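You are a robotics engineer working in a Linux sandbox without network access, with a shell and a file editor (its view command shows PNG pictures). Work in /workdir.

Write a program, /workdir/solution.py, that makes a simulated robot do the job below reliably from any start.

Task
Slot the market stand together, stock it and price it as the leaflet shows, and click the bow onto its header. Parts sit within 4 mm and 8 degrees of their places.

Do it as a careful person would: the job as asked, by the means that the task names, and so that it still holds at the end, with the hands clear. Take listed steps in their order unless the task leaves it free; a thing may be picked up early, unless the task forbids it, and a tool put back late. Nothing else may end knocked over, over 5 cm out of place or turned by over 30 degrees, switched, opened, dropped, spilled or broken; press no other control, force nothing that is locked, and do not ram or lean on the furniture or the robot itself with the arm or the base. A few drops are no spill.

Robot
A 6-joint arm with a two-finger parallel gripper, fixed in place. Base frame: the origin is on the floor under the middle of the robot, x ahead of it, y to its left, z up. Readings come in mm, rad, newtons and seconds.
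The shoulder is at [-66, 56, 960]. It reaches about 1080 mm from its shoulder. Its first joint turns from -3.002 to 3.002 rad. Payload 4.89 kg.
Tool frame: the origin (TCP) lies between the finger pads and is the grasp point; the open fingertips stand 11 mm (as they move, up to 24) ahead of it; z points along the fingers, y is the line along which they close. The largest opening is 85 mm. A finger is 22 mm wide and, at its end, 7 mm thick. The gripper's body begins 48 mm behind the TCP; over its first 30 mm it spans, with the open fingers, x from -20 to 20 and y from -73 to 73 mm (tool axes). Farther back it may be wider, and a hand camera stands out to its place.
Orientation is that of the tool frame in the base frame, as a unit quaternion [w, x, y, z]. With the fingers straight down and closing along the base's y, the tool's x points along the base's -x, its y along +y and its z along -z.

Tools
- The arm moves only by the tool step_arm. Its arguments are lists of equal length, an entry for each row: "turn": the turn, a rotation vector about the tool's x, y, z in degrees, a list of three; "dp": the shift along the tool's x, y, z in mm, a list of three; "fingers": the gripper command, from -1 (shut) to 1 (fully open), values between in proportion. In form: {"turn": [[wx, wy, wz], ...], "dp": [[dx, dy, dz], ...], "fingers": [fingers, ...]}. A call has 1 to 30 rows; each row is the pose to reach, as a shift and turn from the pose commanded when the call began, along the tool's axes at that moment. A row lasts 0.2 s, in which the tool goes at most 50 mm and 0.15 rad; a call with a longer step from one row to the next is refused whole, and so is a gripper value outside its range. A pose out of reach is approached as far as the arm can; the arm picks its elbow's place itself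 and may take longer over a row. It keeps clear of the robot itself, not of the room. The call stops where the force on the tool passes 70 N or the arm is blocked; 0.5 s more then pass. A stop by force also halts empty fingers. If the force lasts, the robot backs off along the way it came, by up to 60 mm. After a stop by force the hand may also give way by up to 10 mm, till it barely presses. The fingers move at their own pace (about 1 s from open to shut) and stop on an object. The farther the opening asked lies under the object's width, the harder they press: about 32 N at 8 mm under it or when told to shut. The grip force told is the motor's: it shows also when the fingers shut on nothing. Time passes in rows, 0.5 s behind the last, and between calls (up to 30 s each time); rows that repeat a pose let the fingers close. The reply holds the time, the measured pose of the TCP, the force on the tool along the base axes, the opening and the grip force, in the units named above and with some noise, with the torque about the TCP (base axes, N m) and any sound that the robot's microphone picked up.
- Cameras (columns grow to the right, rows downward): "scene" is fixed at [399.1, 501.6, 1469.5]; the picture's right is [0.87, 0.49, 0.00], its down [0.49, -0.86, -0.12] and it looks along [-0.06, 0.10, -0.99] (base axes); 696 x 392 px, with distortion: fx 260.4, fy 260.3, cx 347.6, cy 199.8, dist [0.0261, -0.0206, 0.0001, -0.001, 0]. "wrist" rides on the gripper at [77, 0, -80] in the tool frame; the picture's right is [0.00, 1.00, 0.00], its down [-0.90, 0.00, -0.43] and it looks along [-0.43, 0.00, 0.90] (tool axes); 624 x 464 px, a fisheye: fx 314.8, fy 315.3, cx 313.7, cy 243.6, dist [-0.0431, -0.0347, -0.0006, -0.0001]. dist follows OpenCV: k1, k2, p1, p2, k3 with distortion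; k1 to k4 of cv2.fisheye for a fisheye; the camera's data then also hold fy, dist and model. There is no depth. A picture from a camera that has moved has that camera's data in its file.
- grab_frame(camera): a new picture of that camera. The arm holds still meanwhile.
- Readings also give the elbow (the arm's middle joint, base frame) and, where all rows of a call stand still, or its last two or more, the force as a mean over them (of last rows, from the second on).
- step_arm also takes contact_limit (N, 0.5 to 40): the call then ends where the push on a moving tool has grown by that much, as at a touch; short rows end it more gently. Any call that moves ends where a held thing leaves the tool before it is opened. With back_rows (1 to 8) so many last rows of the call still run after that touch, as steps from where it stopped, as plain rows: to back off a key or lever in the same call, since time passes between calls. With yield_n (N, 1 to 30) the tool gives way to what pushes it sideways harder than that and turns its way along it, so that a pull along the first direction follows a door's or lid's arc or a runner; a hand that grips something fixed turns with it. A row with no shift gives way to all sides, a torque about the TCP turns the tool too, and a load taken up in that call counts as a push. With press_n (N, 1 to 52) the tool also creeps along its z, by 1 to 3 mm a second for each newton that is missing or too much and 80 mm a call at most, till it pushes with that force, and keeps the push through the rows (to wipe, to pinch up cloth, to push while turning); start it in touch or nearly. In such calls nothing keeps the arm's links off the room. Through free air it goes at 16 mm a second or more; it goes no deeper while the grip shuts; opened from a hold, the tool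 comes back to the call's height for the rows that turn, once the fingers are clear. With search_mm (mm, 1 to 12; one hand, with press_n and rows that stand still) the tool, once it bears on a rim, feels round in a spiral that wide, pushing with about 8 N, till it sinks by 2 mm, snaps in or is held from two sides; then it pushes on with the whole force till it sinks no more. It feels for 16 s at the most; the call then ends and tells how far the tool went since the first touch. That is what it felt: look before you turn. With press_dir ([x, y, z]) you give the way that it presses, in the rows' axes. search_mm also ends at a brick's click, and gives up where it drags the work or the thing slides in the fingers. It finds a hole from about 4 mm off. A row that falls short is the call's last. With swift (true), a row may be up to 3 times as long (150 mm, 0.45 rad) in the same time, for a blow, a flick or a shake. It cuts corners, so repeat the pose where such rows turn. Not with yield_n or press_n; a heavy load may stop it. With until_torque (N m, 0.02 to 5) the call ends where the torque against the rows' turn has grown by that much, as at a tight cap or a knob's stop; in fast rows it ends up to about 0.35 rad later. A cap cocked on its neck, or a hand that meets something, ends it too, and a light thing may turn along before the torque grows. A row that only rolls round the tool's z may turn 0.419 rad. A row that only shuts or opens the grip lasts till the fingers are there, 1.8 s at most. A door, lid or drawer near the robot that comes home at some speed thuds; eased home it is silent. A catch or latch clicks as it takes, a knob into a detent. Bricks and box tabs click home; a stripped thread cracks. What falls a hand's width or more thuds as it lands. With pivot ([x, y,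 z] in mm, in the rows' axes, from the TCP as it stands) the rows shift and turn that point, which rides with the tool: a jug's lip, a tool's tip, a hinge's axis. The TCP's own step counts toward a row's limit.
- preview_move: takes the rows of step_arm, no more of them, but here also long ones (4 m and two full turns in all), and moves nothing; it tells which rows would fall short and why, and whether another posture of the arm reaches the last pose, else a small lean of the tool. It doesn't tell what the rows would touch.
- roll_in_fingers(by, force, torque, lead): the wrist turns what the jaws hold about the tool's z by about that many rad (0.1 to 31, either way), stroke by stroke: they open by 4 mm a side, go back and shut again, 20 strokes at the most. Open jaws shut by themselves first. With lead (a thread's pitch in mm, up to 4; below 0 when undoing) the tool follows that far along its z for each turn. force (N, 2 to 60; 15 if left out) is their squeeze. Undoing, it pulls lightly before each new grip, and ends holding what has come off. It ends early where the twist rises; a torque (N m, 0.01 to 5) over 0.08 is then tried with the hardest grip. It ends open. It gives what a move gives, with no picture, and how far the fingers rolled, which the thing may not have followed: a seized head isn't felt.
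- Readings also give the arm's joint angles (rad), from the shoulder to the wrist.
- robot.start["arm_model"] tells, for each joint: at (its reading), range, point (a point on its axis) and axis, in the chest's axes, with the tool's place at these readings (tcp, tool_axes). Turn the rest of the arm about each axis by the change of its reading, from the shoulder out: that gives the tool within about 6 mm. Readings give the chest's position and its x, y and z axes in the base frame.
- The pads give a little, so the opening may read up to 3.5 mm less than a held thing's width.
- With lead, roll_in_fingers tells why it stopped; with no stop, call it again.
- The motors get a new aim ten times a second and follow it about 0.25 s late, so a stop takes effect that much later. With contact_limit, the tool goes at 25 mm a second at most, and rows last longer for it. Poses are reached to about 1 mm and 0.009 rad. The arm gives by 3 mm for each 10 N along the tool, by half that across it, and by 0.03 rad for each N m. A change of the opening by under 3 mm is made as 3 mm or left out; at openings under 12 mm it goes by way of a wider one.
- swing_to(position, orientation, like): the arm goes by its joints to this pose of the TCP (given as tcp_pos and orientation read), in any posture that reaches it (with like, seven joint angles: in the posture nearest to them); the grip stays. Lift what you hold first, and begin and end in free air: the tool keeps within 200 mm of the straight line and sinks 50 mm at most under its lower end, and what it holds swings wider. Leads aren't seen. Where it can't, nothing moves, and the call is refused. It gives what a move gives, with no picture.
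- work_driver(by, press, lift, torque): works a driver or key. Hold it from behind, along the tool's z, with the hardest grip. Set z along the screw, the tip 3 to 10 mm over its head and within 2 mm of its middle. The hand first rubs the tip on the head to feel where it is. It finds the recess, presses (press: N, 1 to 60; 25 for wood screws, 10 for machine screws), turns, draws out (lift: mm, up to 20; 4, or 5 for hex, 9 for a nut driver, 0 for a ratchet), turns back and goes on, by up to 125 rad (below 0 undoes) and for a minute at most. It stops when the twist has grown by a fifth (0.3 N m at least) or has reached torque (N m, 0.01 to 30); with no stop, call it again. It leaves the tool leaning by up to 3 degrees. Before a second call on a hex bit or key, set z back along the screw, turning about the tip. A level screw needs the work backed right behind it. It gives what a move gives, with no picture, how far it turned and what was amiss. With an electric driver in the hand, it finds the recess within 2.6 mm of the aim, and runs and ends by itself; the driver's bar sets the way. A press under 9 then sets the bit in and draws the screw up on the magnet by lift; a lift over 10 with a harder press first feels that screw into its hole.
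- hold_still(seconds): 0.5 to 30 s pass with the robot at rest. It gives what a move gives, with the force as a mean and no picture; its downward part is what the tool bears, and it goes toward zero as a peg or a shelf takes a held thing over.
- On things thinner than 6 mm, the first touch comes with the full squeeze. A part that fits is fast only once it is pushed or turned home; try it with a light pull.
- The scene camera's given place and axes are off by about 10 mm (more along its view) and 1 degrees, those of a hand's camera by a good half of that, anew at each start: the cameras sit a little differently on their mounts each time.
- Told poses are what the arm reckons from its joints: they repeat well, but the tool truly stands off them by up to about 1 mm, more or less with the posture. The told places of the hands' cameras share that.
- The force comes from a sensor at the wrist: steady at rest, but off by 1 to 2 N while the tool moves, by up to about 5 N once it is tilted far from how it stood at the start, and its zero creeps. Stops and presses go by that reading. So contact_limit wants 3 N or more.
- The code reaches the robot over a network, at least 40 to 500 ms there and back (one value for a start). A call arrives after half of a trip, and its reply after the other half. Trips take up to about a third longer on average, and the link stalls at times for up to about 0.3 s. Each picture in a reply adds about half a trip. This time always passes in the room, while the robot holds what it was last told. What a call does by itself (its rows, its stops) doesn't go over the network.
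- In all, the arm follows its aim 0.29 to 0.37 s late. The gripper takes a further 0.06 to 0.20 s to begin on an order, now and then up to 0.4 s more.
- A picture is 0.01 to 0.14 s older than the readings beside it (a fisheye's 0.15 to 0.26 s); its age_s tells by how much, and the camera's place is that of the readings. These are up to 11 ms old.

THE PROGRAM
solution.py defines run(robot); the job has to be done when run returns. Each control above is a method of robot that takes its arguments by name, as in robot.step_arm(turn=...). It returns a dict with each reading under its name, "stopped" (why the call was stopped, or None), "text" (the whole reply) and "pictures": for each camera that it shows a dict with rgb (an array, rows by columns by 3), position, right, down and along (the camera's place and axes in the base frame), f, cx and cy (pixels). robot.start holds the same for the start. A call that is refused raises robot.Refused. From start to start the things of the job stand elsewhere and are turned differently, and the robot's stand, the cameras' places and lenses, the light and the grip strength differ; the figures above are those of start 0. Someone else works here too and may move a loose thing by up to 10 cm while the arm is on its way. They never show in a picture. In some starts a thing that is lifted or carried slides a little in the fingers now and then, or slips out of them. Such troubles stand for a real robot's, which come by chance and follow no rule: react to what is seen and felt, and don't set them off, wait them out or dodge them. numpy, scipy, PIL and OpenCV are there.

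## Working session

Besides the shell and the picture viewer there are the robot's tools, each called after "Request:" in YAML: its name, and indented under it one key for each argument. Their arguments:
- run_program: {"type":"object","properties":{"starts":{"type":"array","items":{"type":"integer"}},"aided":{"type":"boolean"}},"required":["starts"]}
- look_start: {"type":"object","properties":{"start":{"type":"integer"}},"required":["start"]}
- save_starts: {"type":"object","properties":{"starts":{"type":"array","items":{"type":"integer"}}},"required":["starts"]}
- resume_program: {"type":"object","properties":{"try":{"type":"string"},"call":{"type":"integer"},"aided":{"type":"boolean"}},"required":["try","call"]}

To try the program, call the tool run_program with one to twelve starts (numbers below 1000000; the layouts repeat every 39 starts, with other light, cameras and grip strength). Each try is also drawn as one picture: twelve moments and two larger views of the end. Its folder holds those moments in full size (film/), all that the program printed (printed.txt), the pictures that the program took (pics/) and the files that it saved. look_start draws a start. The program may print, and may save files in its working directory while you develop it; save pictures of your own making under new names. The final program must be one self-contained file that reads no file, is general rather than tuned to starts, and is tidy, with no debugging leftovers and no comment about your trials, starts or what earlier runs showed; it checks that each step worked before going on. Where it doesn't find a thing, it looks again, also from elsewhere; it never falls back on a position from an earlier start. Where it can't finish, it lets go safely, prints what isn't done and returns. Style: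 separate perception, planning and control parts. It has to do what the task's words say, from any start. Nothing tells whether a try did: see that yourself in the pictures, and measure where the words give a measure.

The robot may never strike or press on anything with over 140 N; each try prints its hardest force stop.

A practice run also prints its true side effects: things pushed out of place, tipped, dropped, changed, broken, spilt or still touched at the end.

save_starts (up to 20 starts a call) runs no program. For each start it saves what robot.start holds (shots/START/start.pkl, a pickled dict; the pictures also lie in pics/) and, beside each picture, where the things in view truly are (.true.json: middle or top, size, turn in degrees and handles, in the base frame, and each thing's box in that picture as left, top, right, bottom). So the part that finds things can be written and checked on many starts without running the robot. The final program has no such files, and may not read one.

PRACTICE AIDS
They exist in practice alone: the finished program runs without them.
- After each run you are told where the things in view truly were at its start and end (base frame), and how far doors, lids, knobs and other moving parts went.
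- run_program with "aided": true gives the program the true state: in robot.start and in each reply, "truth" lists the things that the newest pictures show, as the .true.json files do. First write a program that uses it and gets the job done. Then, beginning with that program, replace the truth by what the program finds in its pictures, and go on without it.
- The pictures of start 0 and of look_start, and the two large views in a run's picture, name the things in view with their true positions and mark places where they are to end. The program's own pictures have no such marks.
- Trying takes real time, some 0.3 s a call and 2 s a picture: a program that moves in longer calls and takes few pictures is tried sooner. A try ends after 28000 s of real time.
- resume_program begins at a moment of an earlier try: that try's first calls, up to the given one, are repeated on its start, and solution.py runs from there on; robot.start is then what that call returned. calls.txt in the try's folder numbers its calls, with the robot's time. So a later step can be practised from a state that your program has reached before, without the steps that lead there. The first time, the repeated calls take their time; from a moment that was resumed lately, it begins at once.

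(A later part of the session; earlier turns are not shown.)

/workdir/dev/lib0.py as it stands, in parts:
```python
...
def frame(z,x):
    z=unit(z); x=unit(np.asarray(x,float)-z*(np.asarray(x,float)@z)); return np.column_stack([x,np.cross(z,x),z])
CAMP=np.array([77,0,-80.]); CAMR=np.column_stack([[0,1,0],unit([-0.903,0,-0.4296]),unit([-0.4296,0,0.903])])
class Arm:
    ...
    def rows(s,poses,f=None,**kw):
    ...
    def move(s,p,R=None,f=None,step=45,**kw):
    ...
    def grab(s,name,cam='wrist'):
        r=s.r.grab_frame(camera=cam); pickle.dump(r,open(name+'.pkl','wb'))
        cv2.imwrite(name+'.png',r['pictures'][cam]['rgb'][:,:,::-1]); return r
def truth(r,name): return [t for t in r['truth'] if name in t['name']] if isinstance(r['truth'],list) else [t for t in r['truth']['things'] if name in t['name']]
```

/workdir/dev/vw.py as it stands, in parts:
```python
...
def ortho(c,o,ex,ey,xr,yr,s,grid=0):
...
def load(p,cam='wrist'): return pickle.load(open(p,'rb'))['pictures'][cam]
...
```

Request:
run_program:
  starts: [16]
  aided: true

```text
start 16: the program crashed; ended at 31 s after 23 calls; force stops 0; side effects: none; picture: runs/006_start16/film.png
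truly, at the start (base frame, mm): plywood stand base middle [398.0, 661.0, 769.0], turned -45.0 degrees; stepped side middle [522.0, 534.0, 884.0], turned -45.0 degrees; stepped side middle [548.0, 508.0, 884.0], turned -45.0 degrees; pink header board middle [733.0, 564.0, 799.0], turned -45.0 degrees; teal name strip middle [713.0, 543.0, 781.0], turned -45.0 degrees; white stand shelf middle [133.0, 808.0, 783.0], turned -44.0 degrees; pink bath fizzer middle [597.0, 396.0, 790.0], turned -45.0 degrees; blue bath fizzer middle [641.0, 352.0, 790.0], turned -45.0 degrees; yellow bath fizzer middle [553.0, 440.0, 790.0], turned -45.0 degrees; yellow price card middle [550.0, 364.0, 792.0], turned -45.0 degrees; white stand shelf middle [192.0, 869.0, 783.0], turned -44.0 degrees; green votive candle middle [687.0, 399.0, 793.0], turned -45.0 degrees; orange votive candle middle [600.0, 486.0, 793.0], turned -45.0 degrees; purple votive candle middle [643.0, 443.0, 793.0], turned -45.0 degrees; green price card middle [591.0, 323.0, 792.0], turned -45.0 degrees; white stand shelf middle [251.0, 930.0, 783.0], turned -44.0 degrees
truly, at the end (base frame, mm): plywood stand base middle [398.0, 661.0, 769.0], turned -45.0 degrees; stepped side middle [522.0, 534.0, 884.0], turned -45.0 degrees; stepped side middle [548.0, 508.0, 884.0], turned -45.0 degrees; pink header board middle [733.0, 564.0, 799.0], turned -45.0 degrees; teal name strip middle [713.0, 543.0, 781.0], turned -45.0 degrees; white stand shelf middle [133.0, 808.0, 783.0], turned -44.0 degrees; pink bath fizzer middle [597.0, 396.0, 790.0], turned -45.0 degrees; blue bath fizzer middle [641.0, 352.0, 790.0], turned -45.0 degrees; yellow bath fizzer middle [553.0, 440.0, 790.0], turned -45.0 degrees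; yellow price card middle [550.0, 364.0, 792.0], turned -45.0 degrees; white stand shelf middle [192.0, 869.0, 783.0], turned -44.0 degrees; green votive candle middle [687.0, 399.0, 793.0], turned -45.0 degrees; orange votive candle middle [600.0, 486.0, 793.0], turned -45.0 degrees; purple votive candle middle [643.0, 443.0, 793.0], turned -45.0 degrees; green price card middle [591.0, 323.0, 792.0], turned -45.0 degrees; white stand shelf middle [251.0, 930.0, 783.0], turned -44.0 degrees
b0 [346.2, 609.5, 1009.8] [0.93, 0.436, 0.0, 1.375, 1.808, 1.567, 0.145]
b1 [401.7, 663.9, 959.2] [0.902, 0.885, 0.0, 0.709, 1.248, 1.532, 0.112]
b2 [396.3, 645.9, 963.0] [0.979, 0.695, 0.0, 1.072, 1.63, 1.792, -1.014]
b3 [387.1, 651.4, 983.0] [0.998, 0.552, 0.0, 1.323, 1.998, 1.806, -2.073]
b4 [381.7, 644.2, 1010.4] [0.92, 0.548, 0.0, 1.203, 1.751, 1.567, 0.133]
b5 [377.7, 668.0, 967.5] [0.887, 0.609, 0.0, 1.223, 1.819, 1.398, 1.501]
b6 [314.5, 732.9, 837.3] [1.049, 0.906, 0.0, 1.002, 1.738, 1.527, 0.26]
b7 [363.1, 781.0, 829.3] [1.019, 1.393, 0.0, 0.038, 1.105, 1.497, 0.222]
b8 [452.0, 587.0, 867.3] [0.791, 0.707, 0.0, 1.286, 1.831, 1.571, 0.005]
b9 [258.3, 522.4, 865.7] [1.028, 0.375, 0.0, 2.306, 3.292, 1.71, 0.199]
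SHORT [184.92805457 865.12105547 922.79686742] time: 30.9
tcp_pos: [183.9, 840.3, 925.9]
orientation: [-0.107, -0.38, 0.918, -0.042]
wrist_force: [-0.4, -0.9, 0.2]
moment: [0.13, -0.05, -0.02]
grip_width: 85.1
finger_force: 0.0
joint angles: [1.236, 1.267, 0.0, 0.059, 1.119, 1.468, 0.44]
elbow: [186.9, 385.0, 1087.2]
out of reach, approached as far as the arm can: row 9 (row 9: joint 3 at its end (1 is at the shoulder); short by 22.0 mm and 0.017 rad)
joints allow a turn about the tool's z of: [2.618, -3.491]
chest position: [-0.1, 0.1, 960.1]
chest axes: [[1.0, 0.0, 0.0], [0.0, 1.0, -0.0001], [0.0, 0.0001, 1.0]]
Traceback (most recent call last):
  File "solution.py", line 66, in run
    look('s0',P(-295,-60,260),0,15)
    ~~~~^^^^^^^^^^^^^^^^^^^^^^^^^^^
  File "solution.py", line 53, in look
    R=yawR(yaw,tilt); r=a.move(eye-R@CAMP,R); print(name,r['tcp_pos'],r['joint angles']); a.grab(name)
                        ~~~~~~^^^^^^^^^^^^^^
  File "solution.py", line 34, in move
    r=s.rows(poses[i:i+30],f,**kw)
  File "solution.py", line 26, in rows
    print('SHORT',s.p,s.last['text']); raise RuntimeError('short')
                                       ^^^^^^^^^^^^^^^^^^^^^^^^^^^
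RuntimeError: short
```

```bash
cd /workdir; cat >> dev/lib0.py <<'EOF'
def ik(p,R):
    """returns (slack mm, joints)"""
    z=R[:,2]; W=np.asarray(p)-242.1*z-np.array([60,0,960.])
    j1=math.atan2(W[1],W[0])-math.asin(min(1,134/np.hypot(W[0],W[1])))
    e=np.array([math.cos(j1),math.sin(j1),0]); l=np.array([-e[1],e[0],0])
    j6=math.acos(np.clip(z@l,-1,1)); pit=math.atan2(-z@e,-z[2])
    d=e*math.cos(pit)-Z*math.sin(pit); Q=W-100*d; r,h=Q@e,Q[2]; D=math.hypot(r,h)
    j4=math.acos(np.clip((D*D-425**2-392**2)/(2*425*392),-1,1)); j2=math.atan2(r,h)-math.atan2(392*math.sin(j4),425+392*math.cos(j4))
    j7=math.atan2(np.cross(-d,R[:,0])@z,-d@R[:,0])
    return 816.8-D,np.array([j1,j2,0,j4,j2+j4-pit,j6,j7])
def yawR(deg,tilt=0):
    x=Rot.from_rotvec(Z*np.radians(deg)).apply(-V)
    return frame(-Z,x)@Rot.from_rotvec([0,np.radians(tilt),0]).as_matrix()
EOF
cat > dev/e1.py <<'EOF'
def run(robot):
    a=Arm(robot)
    b=np.array(truth(robot.start,'base')[0]['centre']); b[2]=760
    def P(u,v,z): return b+U*u+V*v+Z*z
    def look(name,eye,yaw,tilt):
        R=yawR(yaw,tilt); s,j=ik(eye-R@CAMP,R)
        if s<2: print('skip',name,s); return
        r=a.move(eye-R@CAMP,R); print(name,r['tcp_pos'],r['joint angles'],j.round(3)); a.grab(name)
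    r=a.move([a.p[0],a.p[1],1150])
    a.move(P(0,-200,250),yawR(0))
    look('s0',P(-295,-90,260),0,0)
    look('s1',P(-220,-120,150),0,5)
    look('s2',P(-360,-120,150),0,0)
    look('s3',P(-290,-280,150),0,-30)
    a.move(P(0,-200,330),yawR(0))
    look('p0',P(40,80,350),-90,-25)
    look('p1',P(20,60,260),-90,-50)
    a.move(P(0,0,330),yawR(0))
    a.move(P(200,-100,330),yawR(0))
    look('p2',P(195,-60,350),0,0)
    a.move(P(420,-100,330),yawR(0))
    look('w0',P(425,-100,220),0,20)
    a.move(P(420,-100,230),yawR(90))
    look('w1',P(560,-70,200),90,-15)
    look('w4',P(570,-70,120),90,-35)
    a.move(P(420,-100,230),yawR(0))
    look('w2',P(320,-70,190),-70,-10)
    a.move(P(420,-100,250),yawR(0))
    look('w3',P(425,-260,100),0,-40)
    a.move(P(480,-100,230),yawR(0))
    a.move(P(520,60,200),yawR(90,-30))
    look('h0',P(560,150,130),90,-35)
    a.move(P(480,-100,230),yawR(0))
    a.move(P(420,-200,300),yawR(0))
    a.move(P(0,-200,400),yawR(0))
    c=robot.start['pictures']['scene']; print(c['position'],c['along'])
    R=frame(V,-Z)
    a.move(c['position']+c['along']*260+V*60,R)
    for w in (85,62,44,16,0):
        a.rows([(a.p,a.R)]*5,f=w/42.5-1); r=a.grab('g%d'%w,'scene'); a.grab('gw%d'%w); print(w,r['grip_width'])
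    a.move(a.p,frame(V,U)); a.grab('gs','scene')
EOF
cat dev/lib0.py dev/e1.py > solution.py
```

```text
(no output)
```

Request:
run_program:
  starts: [16]
  aided: true

```text
start 16: the program crashed; ended at 64 s after 42 calls; force stops 0; side effects: none; picture: runs/007_start16/film.png
truly, at the start (base frame, mm): plywood stand base middle [398.0, 661.0, 769.0], turned -45.0 degrees; stepped side middle [522.0, 534.0, 884.0], turned -45.0 degrees; stepped side middle [548.0, 508.0, 884.0], turned -45.0 degrees; pink header board middle [733.0, 564.0, 799.0], turned -45.0 degrees; teal name strip middle [713.0, 543.0, 781.0], turned -45.0 degrees; white stand shelf middle [133.0, 808.0, 783.0], turned -44.0 degrees; pink bath fizzer middle [597.0, 396.0, 790.0], turned -45.0 degrees; blue bath fizzer middle [641.0, 352.0, 790.0], turned -45.0 degrees; yellow bath fizzer middle [553.0, 440.0, 790.0], turned -45.0 degrees; yellow price card middle [550.0, 364.0, 792.0], turned -45.0 degrees; white stand shelf middle [192.0, 869.0, 783.0], turned -44.0 degrees; green votive candle middle [687.0, 399.0, 793.0], turned -45.0 degrees; orange votive candle middle [600.0, 486.0, 793.0], turned -45.0 degrees; purple votive candle middle [643.0, 443.0, 793.0], turned -45.0 degrees; green price card middle [591.0, 323.0, 792.0], turned -45.0 degrees; white stand shelf middle [251.0, 930.0, 783.0], turned -44.0 degrees
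truly, at the end (base frame, mm): plywood stand base middle [398.0, 661.0, 769.0], turned -45.0 degrees; stepped side middle [522.0, 534.0, 884.0], turned -45.0 degrees; stepped side middle [548.0, 508.0, 884.0], turned -45.0 degrees; pink header board middle [733.0, 564.0, 799.0], turned -45.0 degrees; teal name strip middle [713.0, 543.0, 781.0], turned -45.0 degrees; white stand shelf middle [133.0, 808.0, 783.0], turned -44.0 degrees; pink bath fizzer middle [597.0, 396.0, 790.0], turned -45.0 degrees; blue bath fizzer middle [641.0, 352.0, 790.0], turned -45.0 degrees; yellow bath fizzer middle [553.0, 440.0, 790.0], turned -45.0 degrees; yellow price card middle [550.0, 364.0, 792.0], turned -45.0 degrees; white stand shelf middle [192.0, 869.0, 783.0], turned -44.0 degrees; green votive candle middle [687.0, 399.0, 793.0], turned -45.0 degrees; orange votive candle middle [600.0, 486.0, 793.0], turned -45.0 degrees; purple votive candle middle [643.0, 443.0, 793.0], turned -45.0 degrees; green price card middle [591.0, 323.0, 792.0], turned -45.0 degrees; white stand shelf middle [251.0, 930.0, 783.0], turned -44.0 degrees
s0 [179.8, 860.2, 940.1] [1.278, 1.044, 0.0, 0.506, 1.546, 1.573, 0.496] [1.277 1.04  0.    0.514 1.553 1.571 0.492]
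s1 [206.7, 780.7, 823.6] [1.204, 0.916, 0.0, 1.035, 1.873, 1.536, 0.422] [1.204 0.917 0.    1.034 1.872 1.535 0.418]
s2 [113.3, 884.5, 829.9] [1.358, 1.157, 0.0, 0.564, 1.719, 1.571, 0.578] [1.359 1.156 0.    0.566 1.722 1.571 0.574]
s3 [71.4, 744.2, 878.0] [1.48, 0.649, 0.0, 1.614, 2.677, 1.895, 0.623] [1.481 0.646 0.    1.619 2.683 1.897 0.626]
p0 [556.0, 616.9, 1069.9] [0.853, 0.812, 0.0, 0.658, 1.436, 2.007, 1.649] [0.852 0.808 0.    0.664 1.44  2.006 1.645]
p1 [532.8, 611.7, 1027.9] [0.976, 0.846, 0.0, 0.819, 1.449, 2.426, 1.859] [0.974 0.846 0.    0.819 1.445 2.422 1.86 ]
p2 [548.6, 535.2, 1029.1] [0.646, 0.557, 0.0, 1.141, 1.693, 1.574, -0.14] [ 0.645  0.552  0.     1.146  1.698  1.571 -0.14 ]
w0 [659.1, 321.3, 879.3] [0.346, 0.737, 0.0, 1.19, 1.606, 1.714, -0.415] [ 0.347  0.738  0.     1.19   1.61   1.717 -0.415]
w1 [677.5, 281.2, 902.9] [0.152, 0.585, 0.0, 1.412, 1.838, 1.36, -2.222] [ 0.154  0.585  0.     1.412  1.841  1.36  -2.219]
w4 [674.5, 285.3, 859.2] [0.073, 0.731, 0.0, 1.311, 1.613, 1.121, -2.375] [ 0.074  0.732  0.     1.308  1.612  1.121 -2.382]
w2 [656.1, 346.6, 885.4] [0.375, 0.552, 0.0, 1.587, 2.258, 1.695, 0.81] [0.377 0.553 0.    1.585 2.259 1.697 0.806]
w3 [592.4, 254.4, 849.2] [0.026, 0.45, 0.0, 2.285, 3.285, 1.114, -0.627] [ 0.025  0.454  0.     2.283  3.283  1.112 -0.63 ]
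skip h0 -21.00449113965135
[ 399.5  649.7 1469.4] [-0.0321 -0.0194 -0.9993]
Traceback (most recent call last):
  File "solution.py", line 97, in run
    a.rows([(a.p,a.R)]*5,f=w/42.5-1); r=a.grab('g%d'%w,'scene'); a.grab('gw%d'%w); print(w,r['grip_width'])
                                                                                           ~^^^^^^^^^^^^^^
KeyError: 'grip_width'
```

```bash
cd /workdir; tail -4 runs/007_start16/calls.txt; cat > dev/e1.py <<'EOF'
def run(robot):
    a=Arm(robot)
    for w in (85,62,44,16,0):
        r=a.rows([(a.p,a.R)]*5,f=w/42.5-1); a.grab('g%d'%w,'scene'); a.grab('gw%d'%w); print(w,r['grip_width'],r['tcp_pos'],r['orientation'])
    r=a.move(a.p,frame(V,U)); a.grab('gs','scene'); print(r['tcp_pos'],r['orientation'])
EOF
cat dev/lib0.py dev/e1.py > solution.py
```

```text
39 62.4 s step_arm
40 64.1 s step_arm
41 64.2 s grab_frame
42 64.3 s grab_frame
```

Request:
resume_program:
  try: "runs/007_start16"
  call: 40

```text
start 16: the program ran to its end; ended at 79 s after 17 calls; force stops 0; side effects: none; picture: runs/008_start16/film.png
truly, at the start (base frame, mm): plywood stand base middle [398.0, 661.0, 769.0], turned -45.0 degrees; stepped side middle [522.0, 534.0, 884.0], turned -45.0 degrees; stepped side middle [548.0, 508.0, 884.0], turned -45.0 degrees; pink header board middle [733.0, 564.0, 799.0], turned -45.0 degrees; teal name strip middle [713.0, 543.0, 781.0], turned -45.0 degrees; white stand shelf middle [133.0, 808.0, 783.0], turned -44.0 degrees; pink bath fizzer middle [597.0, 396.0, 790.0], turned -45.0 degrees; blue bath fizzer middle [641.0, 352.0, 790.0], turned -45.0 degrees; yellow bath fizzer middle [553.0, 440.0, 790.0], turned -45.0 degrees; yellow price card middle [550.0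, 364.0, 792.0], turned -45.0 degrees; white stand shelf middle [192.0, 869.0, 783.0], turned -44.0 degrees; green votive candle middle [687.0, 399.0, 793.0], turned -45.0 degrees; orange votive candle middle [600.0, 486.0, 793.0], turned -45.0 degrees; purple votive candle middle [643.0, 443.0, 793.0], turned -45.0 degrees; green price card middle [591.0, 323.0, 792.0], turned -45.0 degrees; white stand shelf middle [251.0, 930.0, 783.0], turned -44.0 degrees
truly, at the end (base frame, mm): plywood stand base middle [398.0, 661.0, 769.0], turned -45.0 degrees; stepped side middle [522.0, 534.0, 884.0], turned -45.0 degrees; stepped side middle [548.0, 508.0, 884.0], turned -45.0 degrees; pink header board middle [733.0, 564.0, 799.0], turned -45.0 degrees; teal name strip middle [713.0, 543.0, 781.0], turned -45.0 degrees; white stand shelf middle [133.0, 808.0, 783.0], turned -44.0 degrees; pink bath fizzer middle [597.0, 396.0, 790.0], turned -45.0 degrees; blue bath fizzer middle [641.0, 352.0, 790.0], turned -45.0 degrees; yellow bath fizzer middle [553.0, 440.0, 790.0], turned -45.0 degrees; yellow price card middle [550.0, 364.0, 792.0], turned -45.0 degrees; white stand shelf middle [192.0, 869.0, 783.0], turned -44.0 degrees; green votive candle middle [687.0, 399.0, 793.0], turned -45.0 degrees; orange votive candle middle [600.0, 486.0, 793.0], turned -45.0 degrees; purple votive candle middle [643.0, 443.0, 793.0], turned -45.0 degrees; green price card middle [591.0, 323.0, 792.0], turned -45.0 degrees; white stand shelf middle [251.0, 930.0, 783.0], turned -44.0 degrees
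85 85.1 [433.8, 686.7, 1209.7] [0.654, -0.271, 0.653, 0.269]
62 62.3 [433.8, 686.7, 1209.7] [0.654, -0.271, 0.653, 0.269]
44 44.5 [433.8, 686.7, 1209.7] [0.654, -0.271, 0.653, 0.268]
16 16.3 [433.8, 686.7, 1209.7] [0.654, -0.271, 0.653, 0.268]
0 0.0 [433.8, 686.7, 1209.7] [0.654, -0.271, 0.653, 0.269]
[433.7, 686.6, 1209.8] [0.653, -0.653, 0.271, -0.271]
```

```bash
cd /workdir; python3 -c "
import sys; sys.path.insert(0,'dev')
from vw import *
d='runs/008_start16/'
o=np.array([433.8,686.7,1209.7])
ims=[ortho(load(d+'g%s.pkl'%w,'scene'),o,U,V,(-100,100),(-230,40),2.3,20) for w in (85,44,16,'s')]
ims[3]=ortho(load(d+'gs.pkl','scene'),o,U,V,(-80,120),(-230,40),2.3,20)
cv2.imwrite('view/a.png',np.hstack(ims))
"
```

```text
(no output)
```

View /workdir/view/a.png

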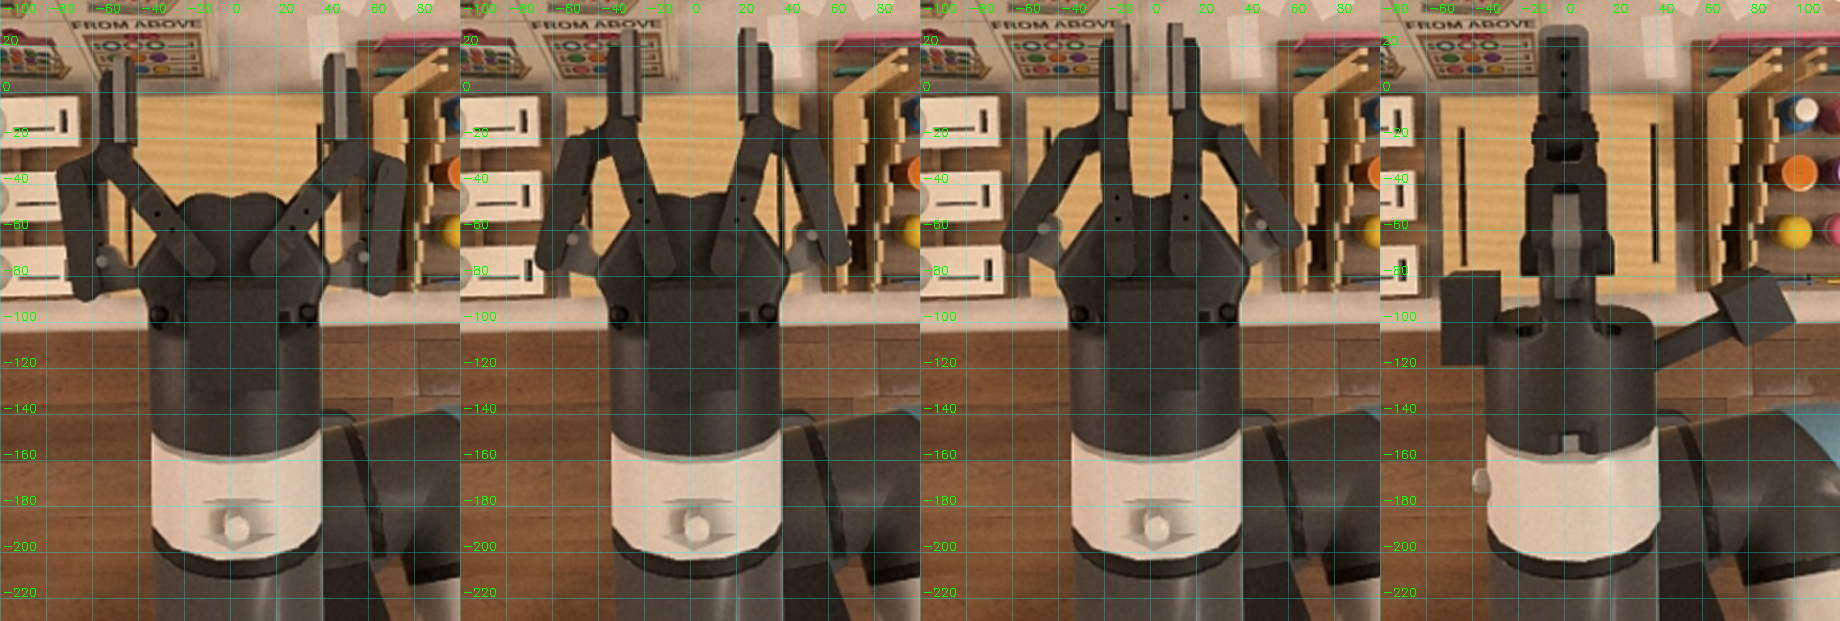

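```bash
cd /workdir; cat > dev/cal0.py <<'EOF'
import sys; sys.path.insert(0,'dev')
from vw import *
from scipy.optimize import least_squares
from scipy.spatial.transform import Rotation as Rot
from scipy.ndimage import map_coordinates, gaussian_filter1d
import glob
def corr(c,m):
    c=dict(c); R=np.array([c['right'],c['down'],c['along']]); u,s,vt=np.linalg.svd(R); R=u@vt
    c['position']=c['position']+m[3:]@R
    R=Rot.from_rotvec(m[:3]*1e-2).as_matrix().T@R
    c['right'],c['down'],c['along']=R; return c
def rays(c,px):
    x=(px[...,0]-c['cx'])/c['f']; y=(px[...,1]-c['cy'])/c['fy']; td=np.hypot(x,y); th=td.copy(); d=c['dist']
    for i in range(20):
        t2=th*th; th=td/(1+t2*(d[0]+t2*(d[1]+t2*(d[2]+t2*d[3]))))
    k=np.sin(th)/np.maximum(td,1e-9)
    return np.stack([x*k,y*k,np.cos(th)],-1)@np.array([c['right'],c['down'],c['along']])
if __name__=='__main__':
    fs=sorted(glob.glob('runs/006_start16/b*.pkl')+glob.glob('runs/007_start16/[spw]*.pkl')+glob.glob('runs/005_start16/*.pkl'))
    C=[load(f) for f in fs]; sift=cv2.SIFT_create(contrastThreshold=0.02,enable_precise_upscale=True); K=[]
    for c in C:
        g=cv2.cvtColor(c['rgb'],cv2.COLOR_RGB2GRAY); m=np.zeros_like(g); cv2.circle(m,(314,244),270,255,-1); m[290:,:240]=0; m[290:,390:]=0; m[425:]=0
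        k,d=sift.detectAndCompute(g,m); K.append((np.array([p.pt for p in k]),d))
    M=[]; bf=cv2.BFMatcher()
    def epi(m,i,j,a,b):
        ci,cj=corr(C[i],m),corr(C[j],m); ra,rb=rays(ci,a),rays(cj,b); t=cj['position']-ci['position']
        na,nb=np.cross(t,ra),np.cross(t,rb); return np.sum(na*rb,1)/np.sqrt(np.sum(na*na+nb*nb,1))*315
    for i in range(len(C)):
        for j in range(i):
            mm=[a for a,b in bf.knnMatch(K[i][1],K[j][1],k=2) if a.distance<.65*b.distance]
            if len(mm)<10: continue
            a=K[i][0][[x.queryIdx for x in mm]]; b=K[j][0][[x.trainIdx for x in mm]]
            ok=abs(epi(np.zeros(6),i,j,a,b))<15
            if ok.sum()>8: M.append((i,j,a[ok],b[ok]))
    m=np.zeros(8)
    f=lambda m: np.concatenate([epi(m[:6],i,j,a+m[6:]*0,b+m[6:]*0) for i,j,a,b in M])
    for sc in (3,1,.5): r=least_squares(f,m,loss='cauchy',f_scale=sc); m=r.x; print(m.round(2),np.median(abs(r.fun)),len(r.fun))
    np.save('dev/m16.npy',m[:6])
EOF
python3 dev/cal0.py; python3 -c "
import sys; sys.path.insert(0,'dev')
from cal0 import *
m=np.load('dev/m16.npy'); o=np.array([398,661,778.])
ims=[ortho(corr(load('runs/006_start16/b%d.pkl'%i),m),o,U,V,(-150,150),(-130,130),2,10) for i in (1,3,5)]
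ims2=[ortho(corr(load('runs/006_start16/b%d.pkl'%i),m),o,U,V,(-140,-80),y,10,10)[:520] for i,y in ((6,(-110,-58)),(7,(58,110)))]
ims2.append(ortho(corr(load('runs/006_start16/b8.pkl'),m),o,U,V,(80,140),(-110,-58),10,10)[:520])
cv2.imwrite('view/a.png',np.vstack([np.hstack(ims),np.hstack(ims2)]))
"
```

```text
[ 0.04 -0.52 -0.66 -2.25 -0.07 -2.99  0.    0.  ] 0.4921752741933504 3738
[ 0.01 -0.52 -0.68 -2.24 -0.19 -2.99  0.    0.  ] 0.48709201482381226 3738
[ 0.01 -0.53 -0.69 -2.19 -0.25 -2.96  0.    0.  ] 0.4843461096535048 3738
```

View /workdir/view/a.png

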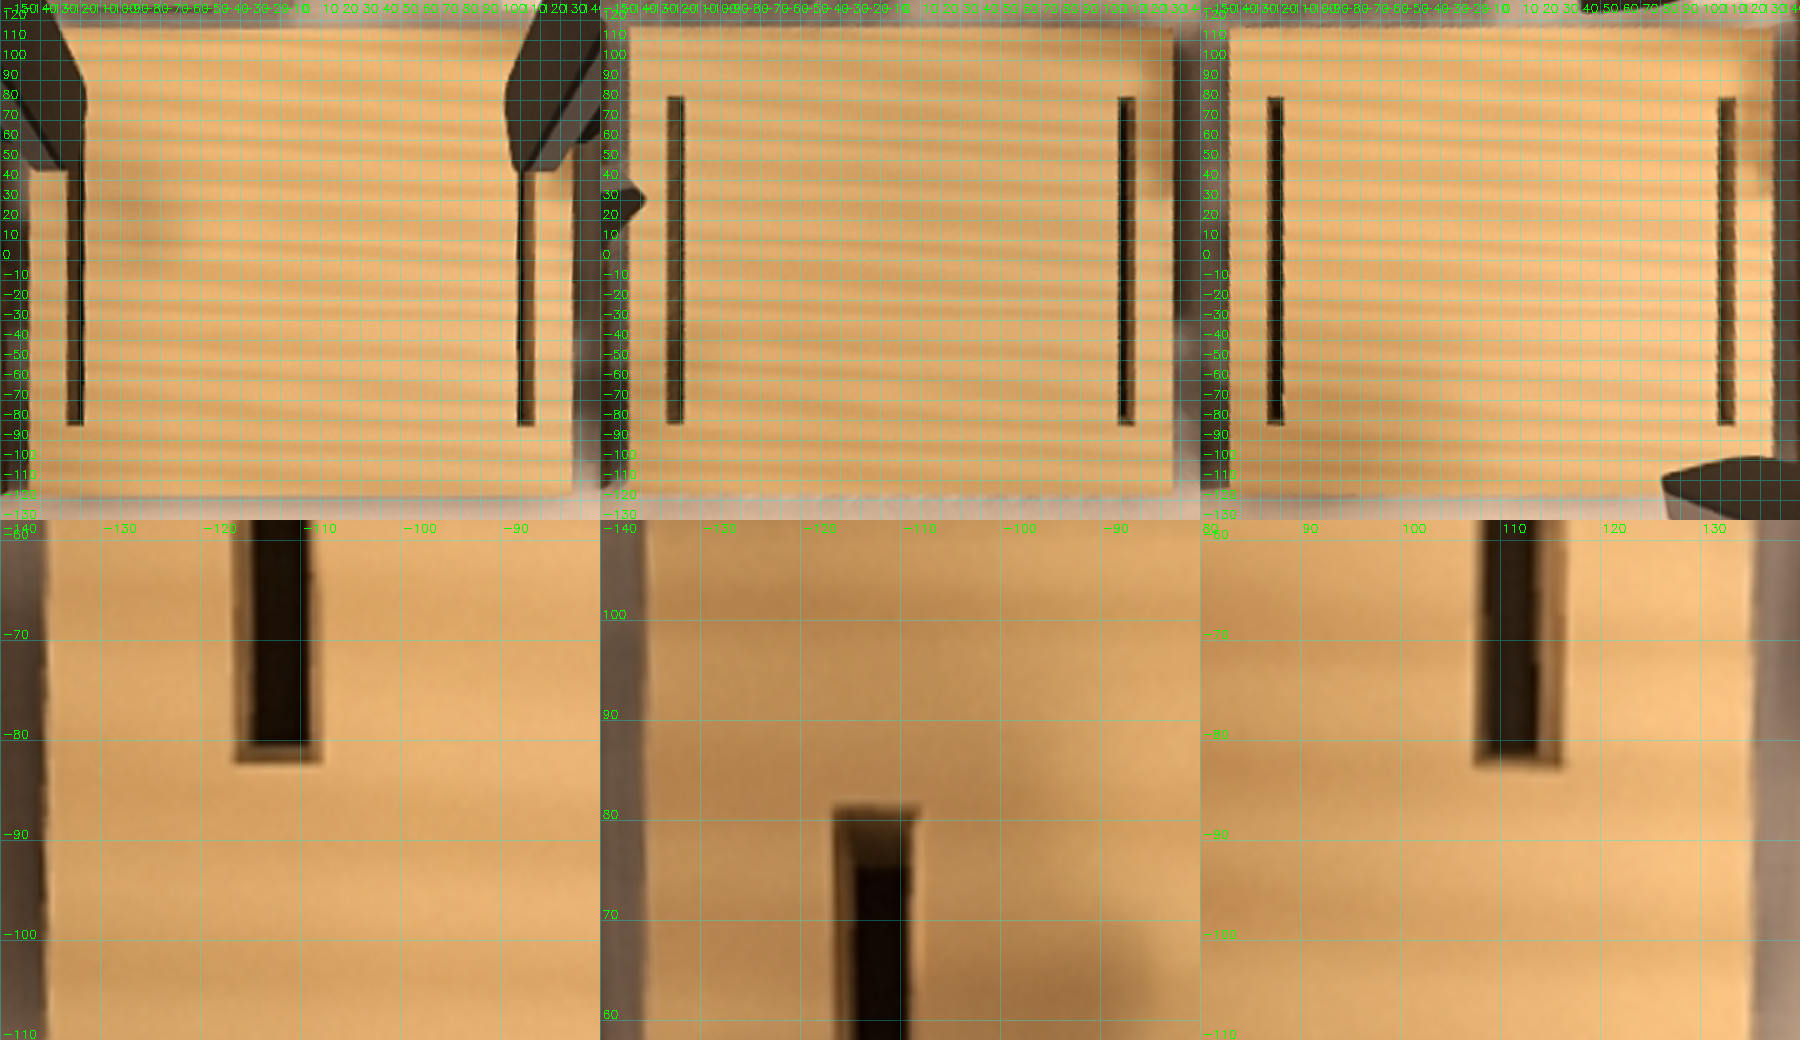

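```bash
cd /workdir; python3 -c "
import sys; sys.path.insert(0,'dev')
from cal0 import *
m=np.load('dev/m16.npy'); o=np.array([133,808,790.]); a=np.radians(-44); X=np.array([np.cos(a),np.sin(a),0]); Y=np.cross(Z,X)
L=lambda n: corr(load('runs/007_start16/%s.pkl'%n),m)
a=np.hstack([ortho(L('s2'),o,X,Y,(-135,0),(-35,35),6.5,10),ortho(L('s1'),o,X,Y,(0,135),(-35,35),6.5,10)])
b=ortho(L('s3'),o-Y*28,X,Z,(-135,135.1),(-30,10),6.5,10)
b=b[:,:a.shape[1]]
cv2.imwrite('view/a.png',np.vstack([a,b]))
o=np.array([522,534,768.])-U*3
c=corr(load('runs/005_start16/side0.pkl'),m)
a=ortho(c,o,V,Z,(-125,125),(-5,140),5,10)
b=ortho(L('p1'),o,V,Z,(80,125),(185,240),9,5)
b2=ortho(L('p0'),o,V,Z,(80,125),(185,240),9,5)
H=a.shape[0]; pad=lambda x: np.pad(x,((0,H-x.shape[0]),(0,0),(0,0)))
cv2.imwrite('view/b.png',np.hstack([a,pad(b)]))
"
```

```text
(no output)
```

View /workdir/view/a.png

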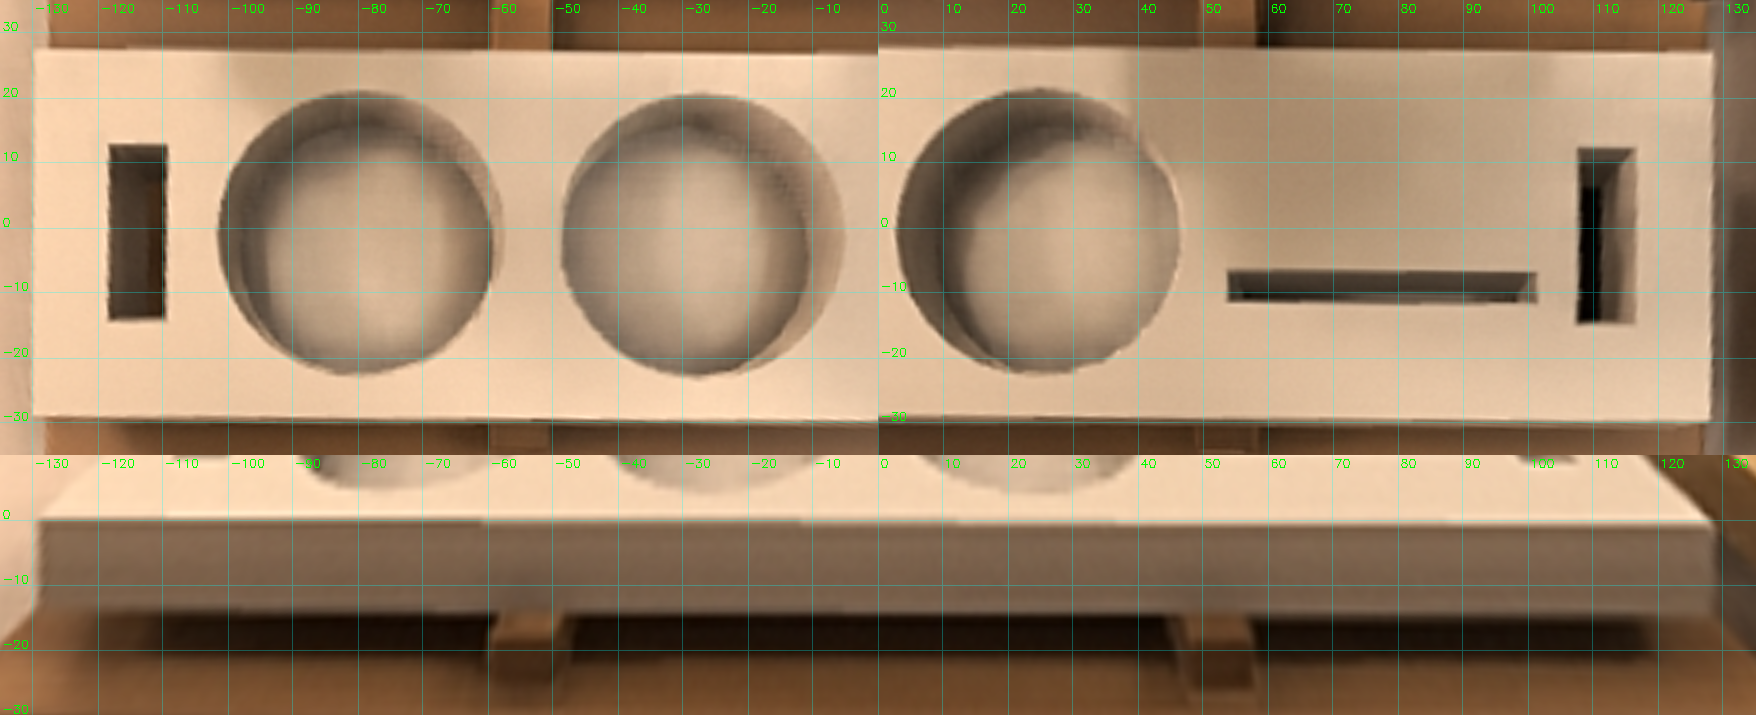

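View /workdir/view/b.png

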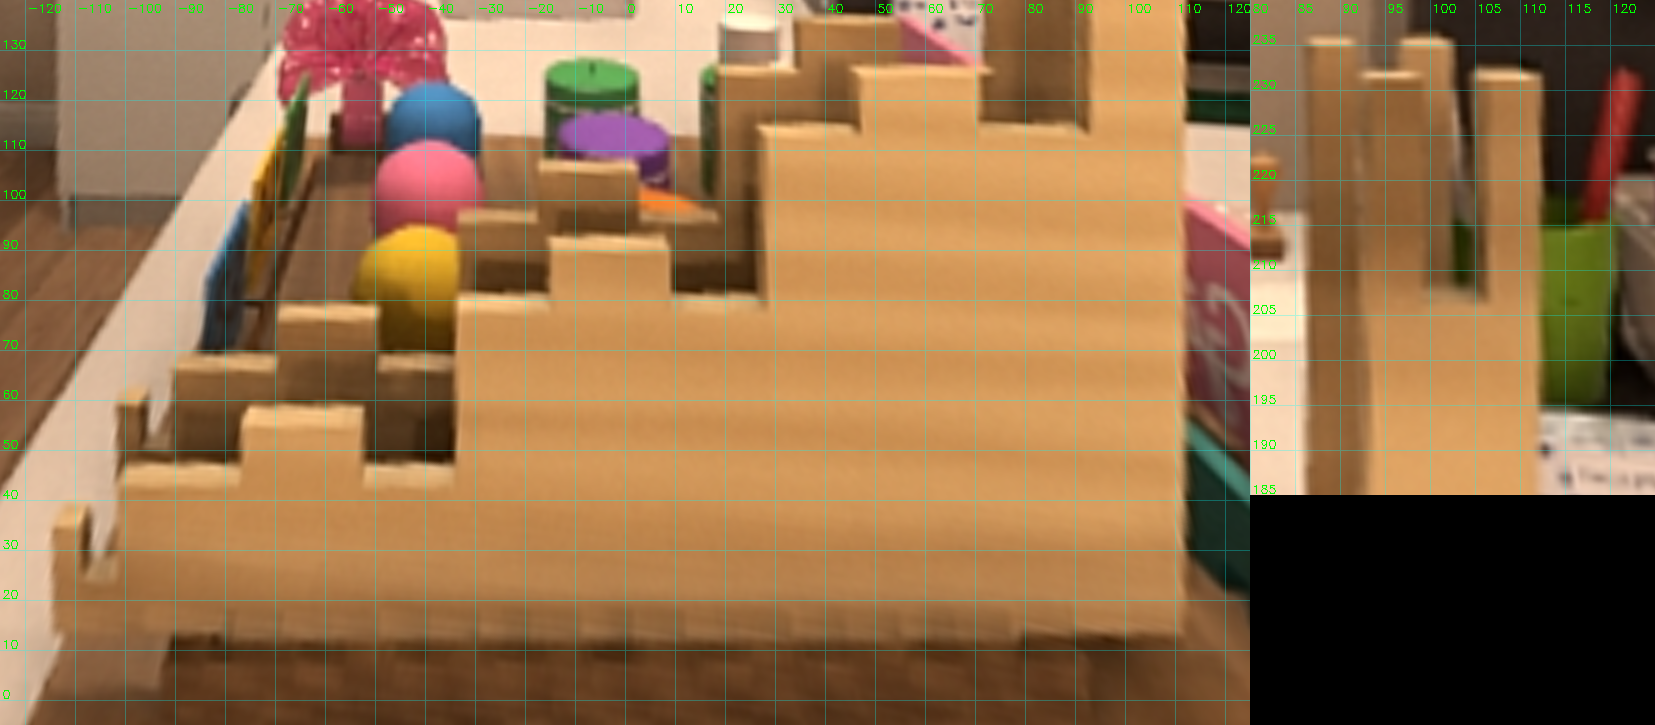

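```bash
cd /workdir; python3 -c "
import sys; sys.path.insert(0,'dev')
from cal0 import *
m=np.load('dev/m16.npy'); b=np.array([398,661,768.])
L=lambda n: corr(load('runs/007_start16/%s.pkl'%n),m)
o=b+U*430-V*76
ims=[ortho(L('w0'),o+Z*45,U,V,(-45,45),(-55,55),6,10),ortho(L('w4'),o,V,Z,(-50,50),(-15,95),6,10),ortho(L('w2'),o,V,Z,(-50,50),(-15,95),6,10)]
ims2=[ortho(L('w3'),o,U,Z,(-45,45),(-15,95),6,10),ortho(L('w1'),o,V,Z,(-50,50),(-15,95),6,10),ortho(corr(load('runs/005_start16/side0.pkl'),m),o,V,Z,(-50,50),(-15,95),6,10)]
cv2.imwrite('view/a.png',np.vstack([np.hstack(ims),np.hstack(ims2)]))
"
```

```text
(no output)
```

View /workdir/view/a.png

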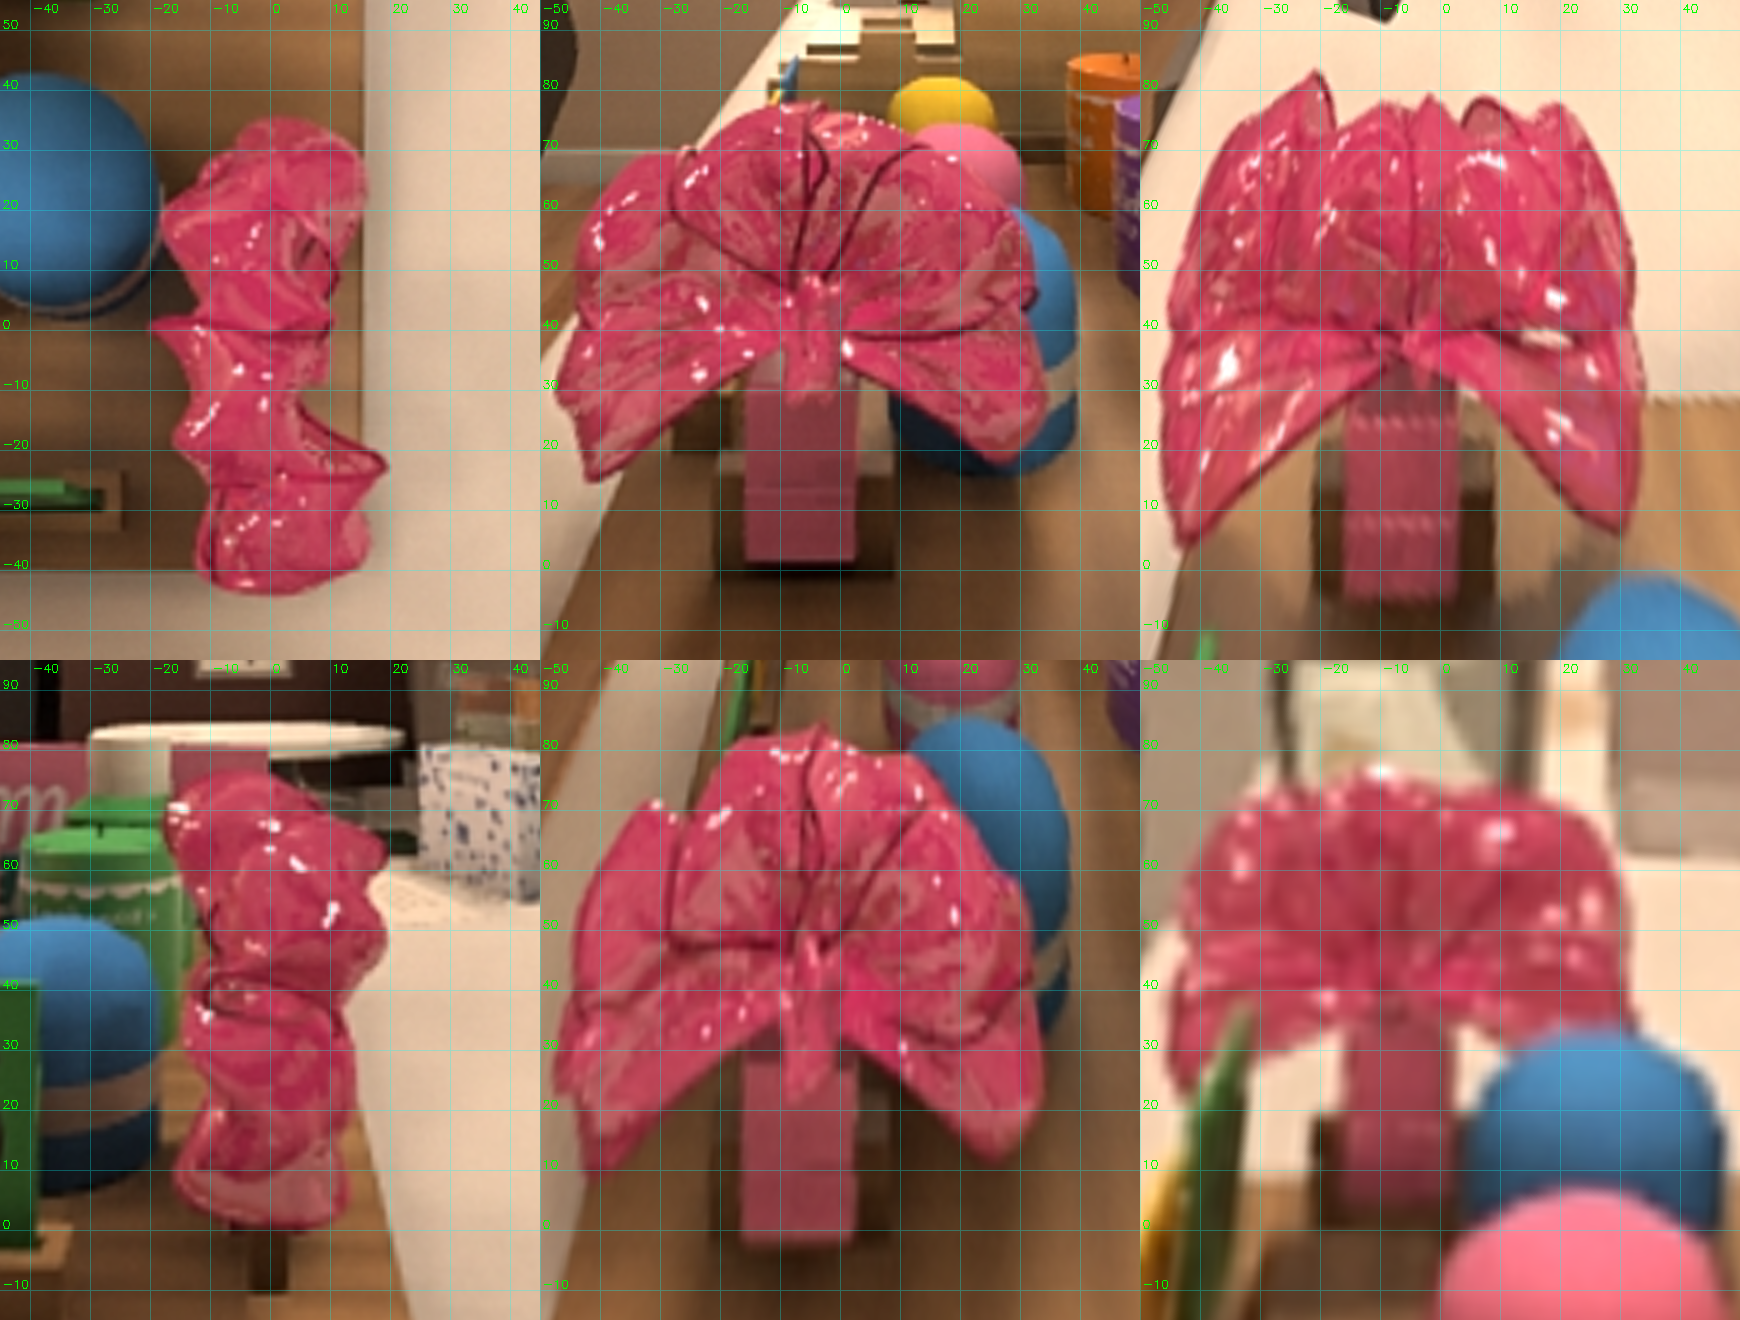

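```bash
cd /workdir; python3 -c "
import pickle,glob,json,numpy as np
S={}
for f in glob.glob('runs/00[567]_start16/*.pkl'):
    for t in pickle.load(open(f,'rb')).get('truth',[]): S[(t['name'],tuple(t['centre']))]=t
h=np.array([733,564.]);U=np.array([1,-1])/2**.5; V=np.array([1,1])/2**.5
for k in sorted(S): t=S[k]; d=np.array(t['centre'][:2])-h; print(t['name'],round(d@U,1),round(d@V,1),t['size'],t['yaw'],t['foot_top_z'],{k:v for k,v in t.items() if k not in('name','centre','size','yaw','tilt','foot_top_z')})
import collections
D=collections.defaultdict(list)
for s in range(39):
    t=json.load(open(f'shots/{s}/pics/000_scene.true.json'))['things']
    H=[x for x in t if 'header' in x['name']][0]; a=np.radians(H['yaw']); X=np.array([np.cos(a),np.sin(a)]); Y=np.array([-X[1],X[0]]); k=0
    for x in t:
        if 'base' in x['name'] or 'shelf' in x['name']: continue
        d=np.array(x['centre'][:2])-H['centre'][:2]; n=x['name']
        if 'side' in n: n+=str(int(d@X>-90))
        D[n].append((d@X,d@Y,x['yaw']-H['yaw'],x['tilt']))
for n,v in D.items(): v=np.array(v); print(n,len(v),v.mean(0).round(1),v.min(0).round(0),v.max(0).round(0))
"
```

```text
blue bath fizzer 84.9 -215.0 [40.0, 40.0, 44.0] -45.0 [768.0, 812.0] {}
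green price card 70.0 -270.8 [44.0, 2.0, 48.0] -45.0 [768.0, 816.0] {}
green votive candle 84.1 -149.2 [40.0, 40.0, 50.0] -45.0 [768.0, 818.0] {}
orange votive candle -38.9 -149.2 [40.0, 40.0, 50.0] -45.0 [768.0, 818.0] {}
pink bath fizzer 22.6 -215.0 [40.0, 40.0, 44.0] -45.0 [768.0, 812.0] {}
pink header board 0.0 0.0 [256.0, 6.0, 62.0] -45.0 [768.0, 830.0] {}
plywood stand base -305.5 -168.3 [270.0, 232.0, 18.0] -45.0 [760.0, 778.0] {}
purple votive candle 21.9 -149.2 [40.0, 40.0, 50.0] -45.0 [768.0, 818.0] {}
stepped side -128.0 -170.4 [6.0, 227.0, 231.0] -45.0 [768.0, 999.0] {}
stepped side -91.2 -170.4 [6.0, 227.0, 231.0] -45.0 [768.0, 999.0] {}
teal name strip 0.7 -29.0 [256.0, 6.0, 26.0] -45.0 [768.0, 794.0] {}
white stand shelf -596.8 -251.7 [256.0, 56.0, 14.0] -44.0 [776.0, 790.0] {}
white stand shelf -598.2 -166.9 [256.0, 56.0, 14.0] -44.0 [776.0, 790.0] {}
white stand shelf -599.6 -82.0 [256.0, 56.0, 14.0] -44.0 [776.0, 790.0] {}
yellow bath fizzer -39.6 -215.0 [40.0, 40.0, 44.0] -45.0 [768.0, 812.0] {}
yellow price card 12.0 -270.8 [44.0, 2.0, 48.0] -45.0 [768.0, 816.0] {}
stepped side0 78 [-110.2 -170.4    0.     0. ] [-130. -172.    0.    0.] [ -91. -169.    0.    0.]
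pink header board 39 [0. 0. 0. 0.] [0. 0. 0. 0.] [0. 0. 0. 0.]
teal name strip 39 [ -0. -29.   0.   0.] [ -1. -30.   0.   0.] [  1. -28.   0.   0.]
pink bath fizzer 39 [  21.7 -215.     0.     0. ] [  20. -216.    0.    0.] [  23. -214.    0.    0.]
blue bath fizzer 39 [  83.8 -215.5    5.     0. ] [  82. -227.    0.    0.] [  85. -214.  196.    0.]
yellow bath fizzer 39 [ -40.7 -216.     0.5    0. ] [ -54. -235.  -82.    0.] [ -37. -214.  103.    0.]
yellow price card 39 [  11.6 -270.7    0.     3. ] [   9. -271.    0.    3.] [  13. -270.    0.    3.]
green votive candle 39 [  86.  -149.     9.8    0. ] [  82. -156.  -93.    0.] [ 110. -139.  189.    0.]
orange votive candle 39 [ -40.1 -148.8   -2.2    0. ] [ -42. -150.  -85.    0.] [ -38. -139.    0.    0.]
purple votive candle 39 [  21.6 -148.6    4.9    0. ] [  13. -150.    0.    0.] [  23. -141.   99.    0.]
green price card 39 [  68.8 -270.8    0.     3. ] [  66. -272.    0.    3.] [  71. -270.    0.    3.]
blue mini lotion 1 [-39.6 -83.4   0.    0. ] [-40. -83.   0.   0.] [-40. -83.   0.   0.]
pink mini lotion 1 [ 22.6 -83.4   0.    0. ] [ 23. -83.   0.   0.] [ 23. -83.   0.   0.]
```

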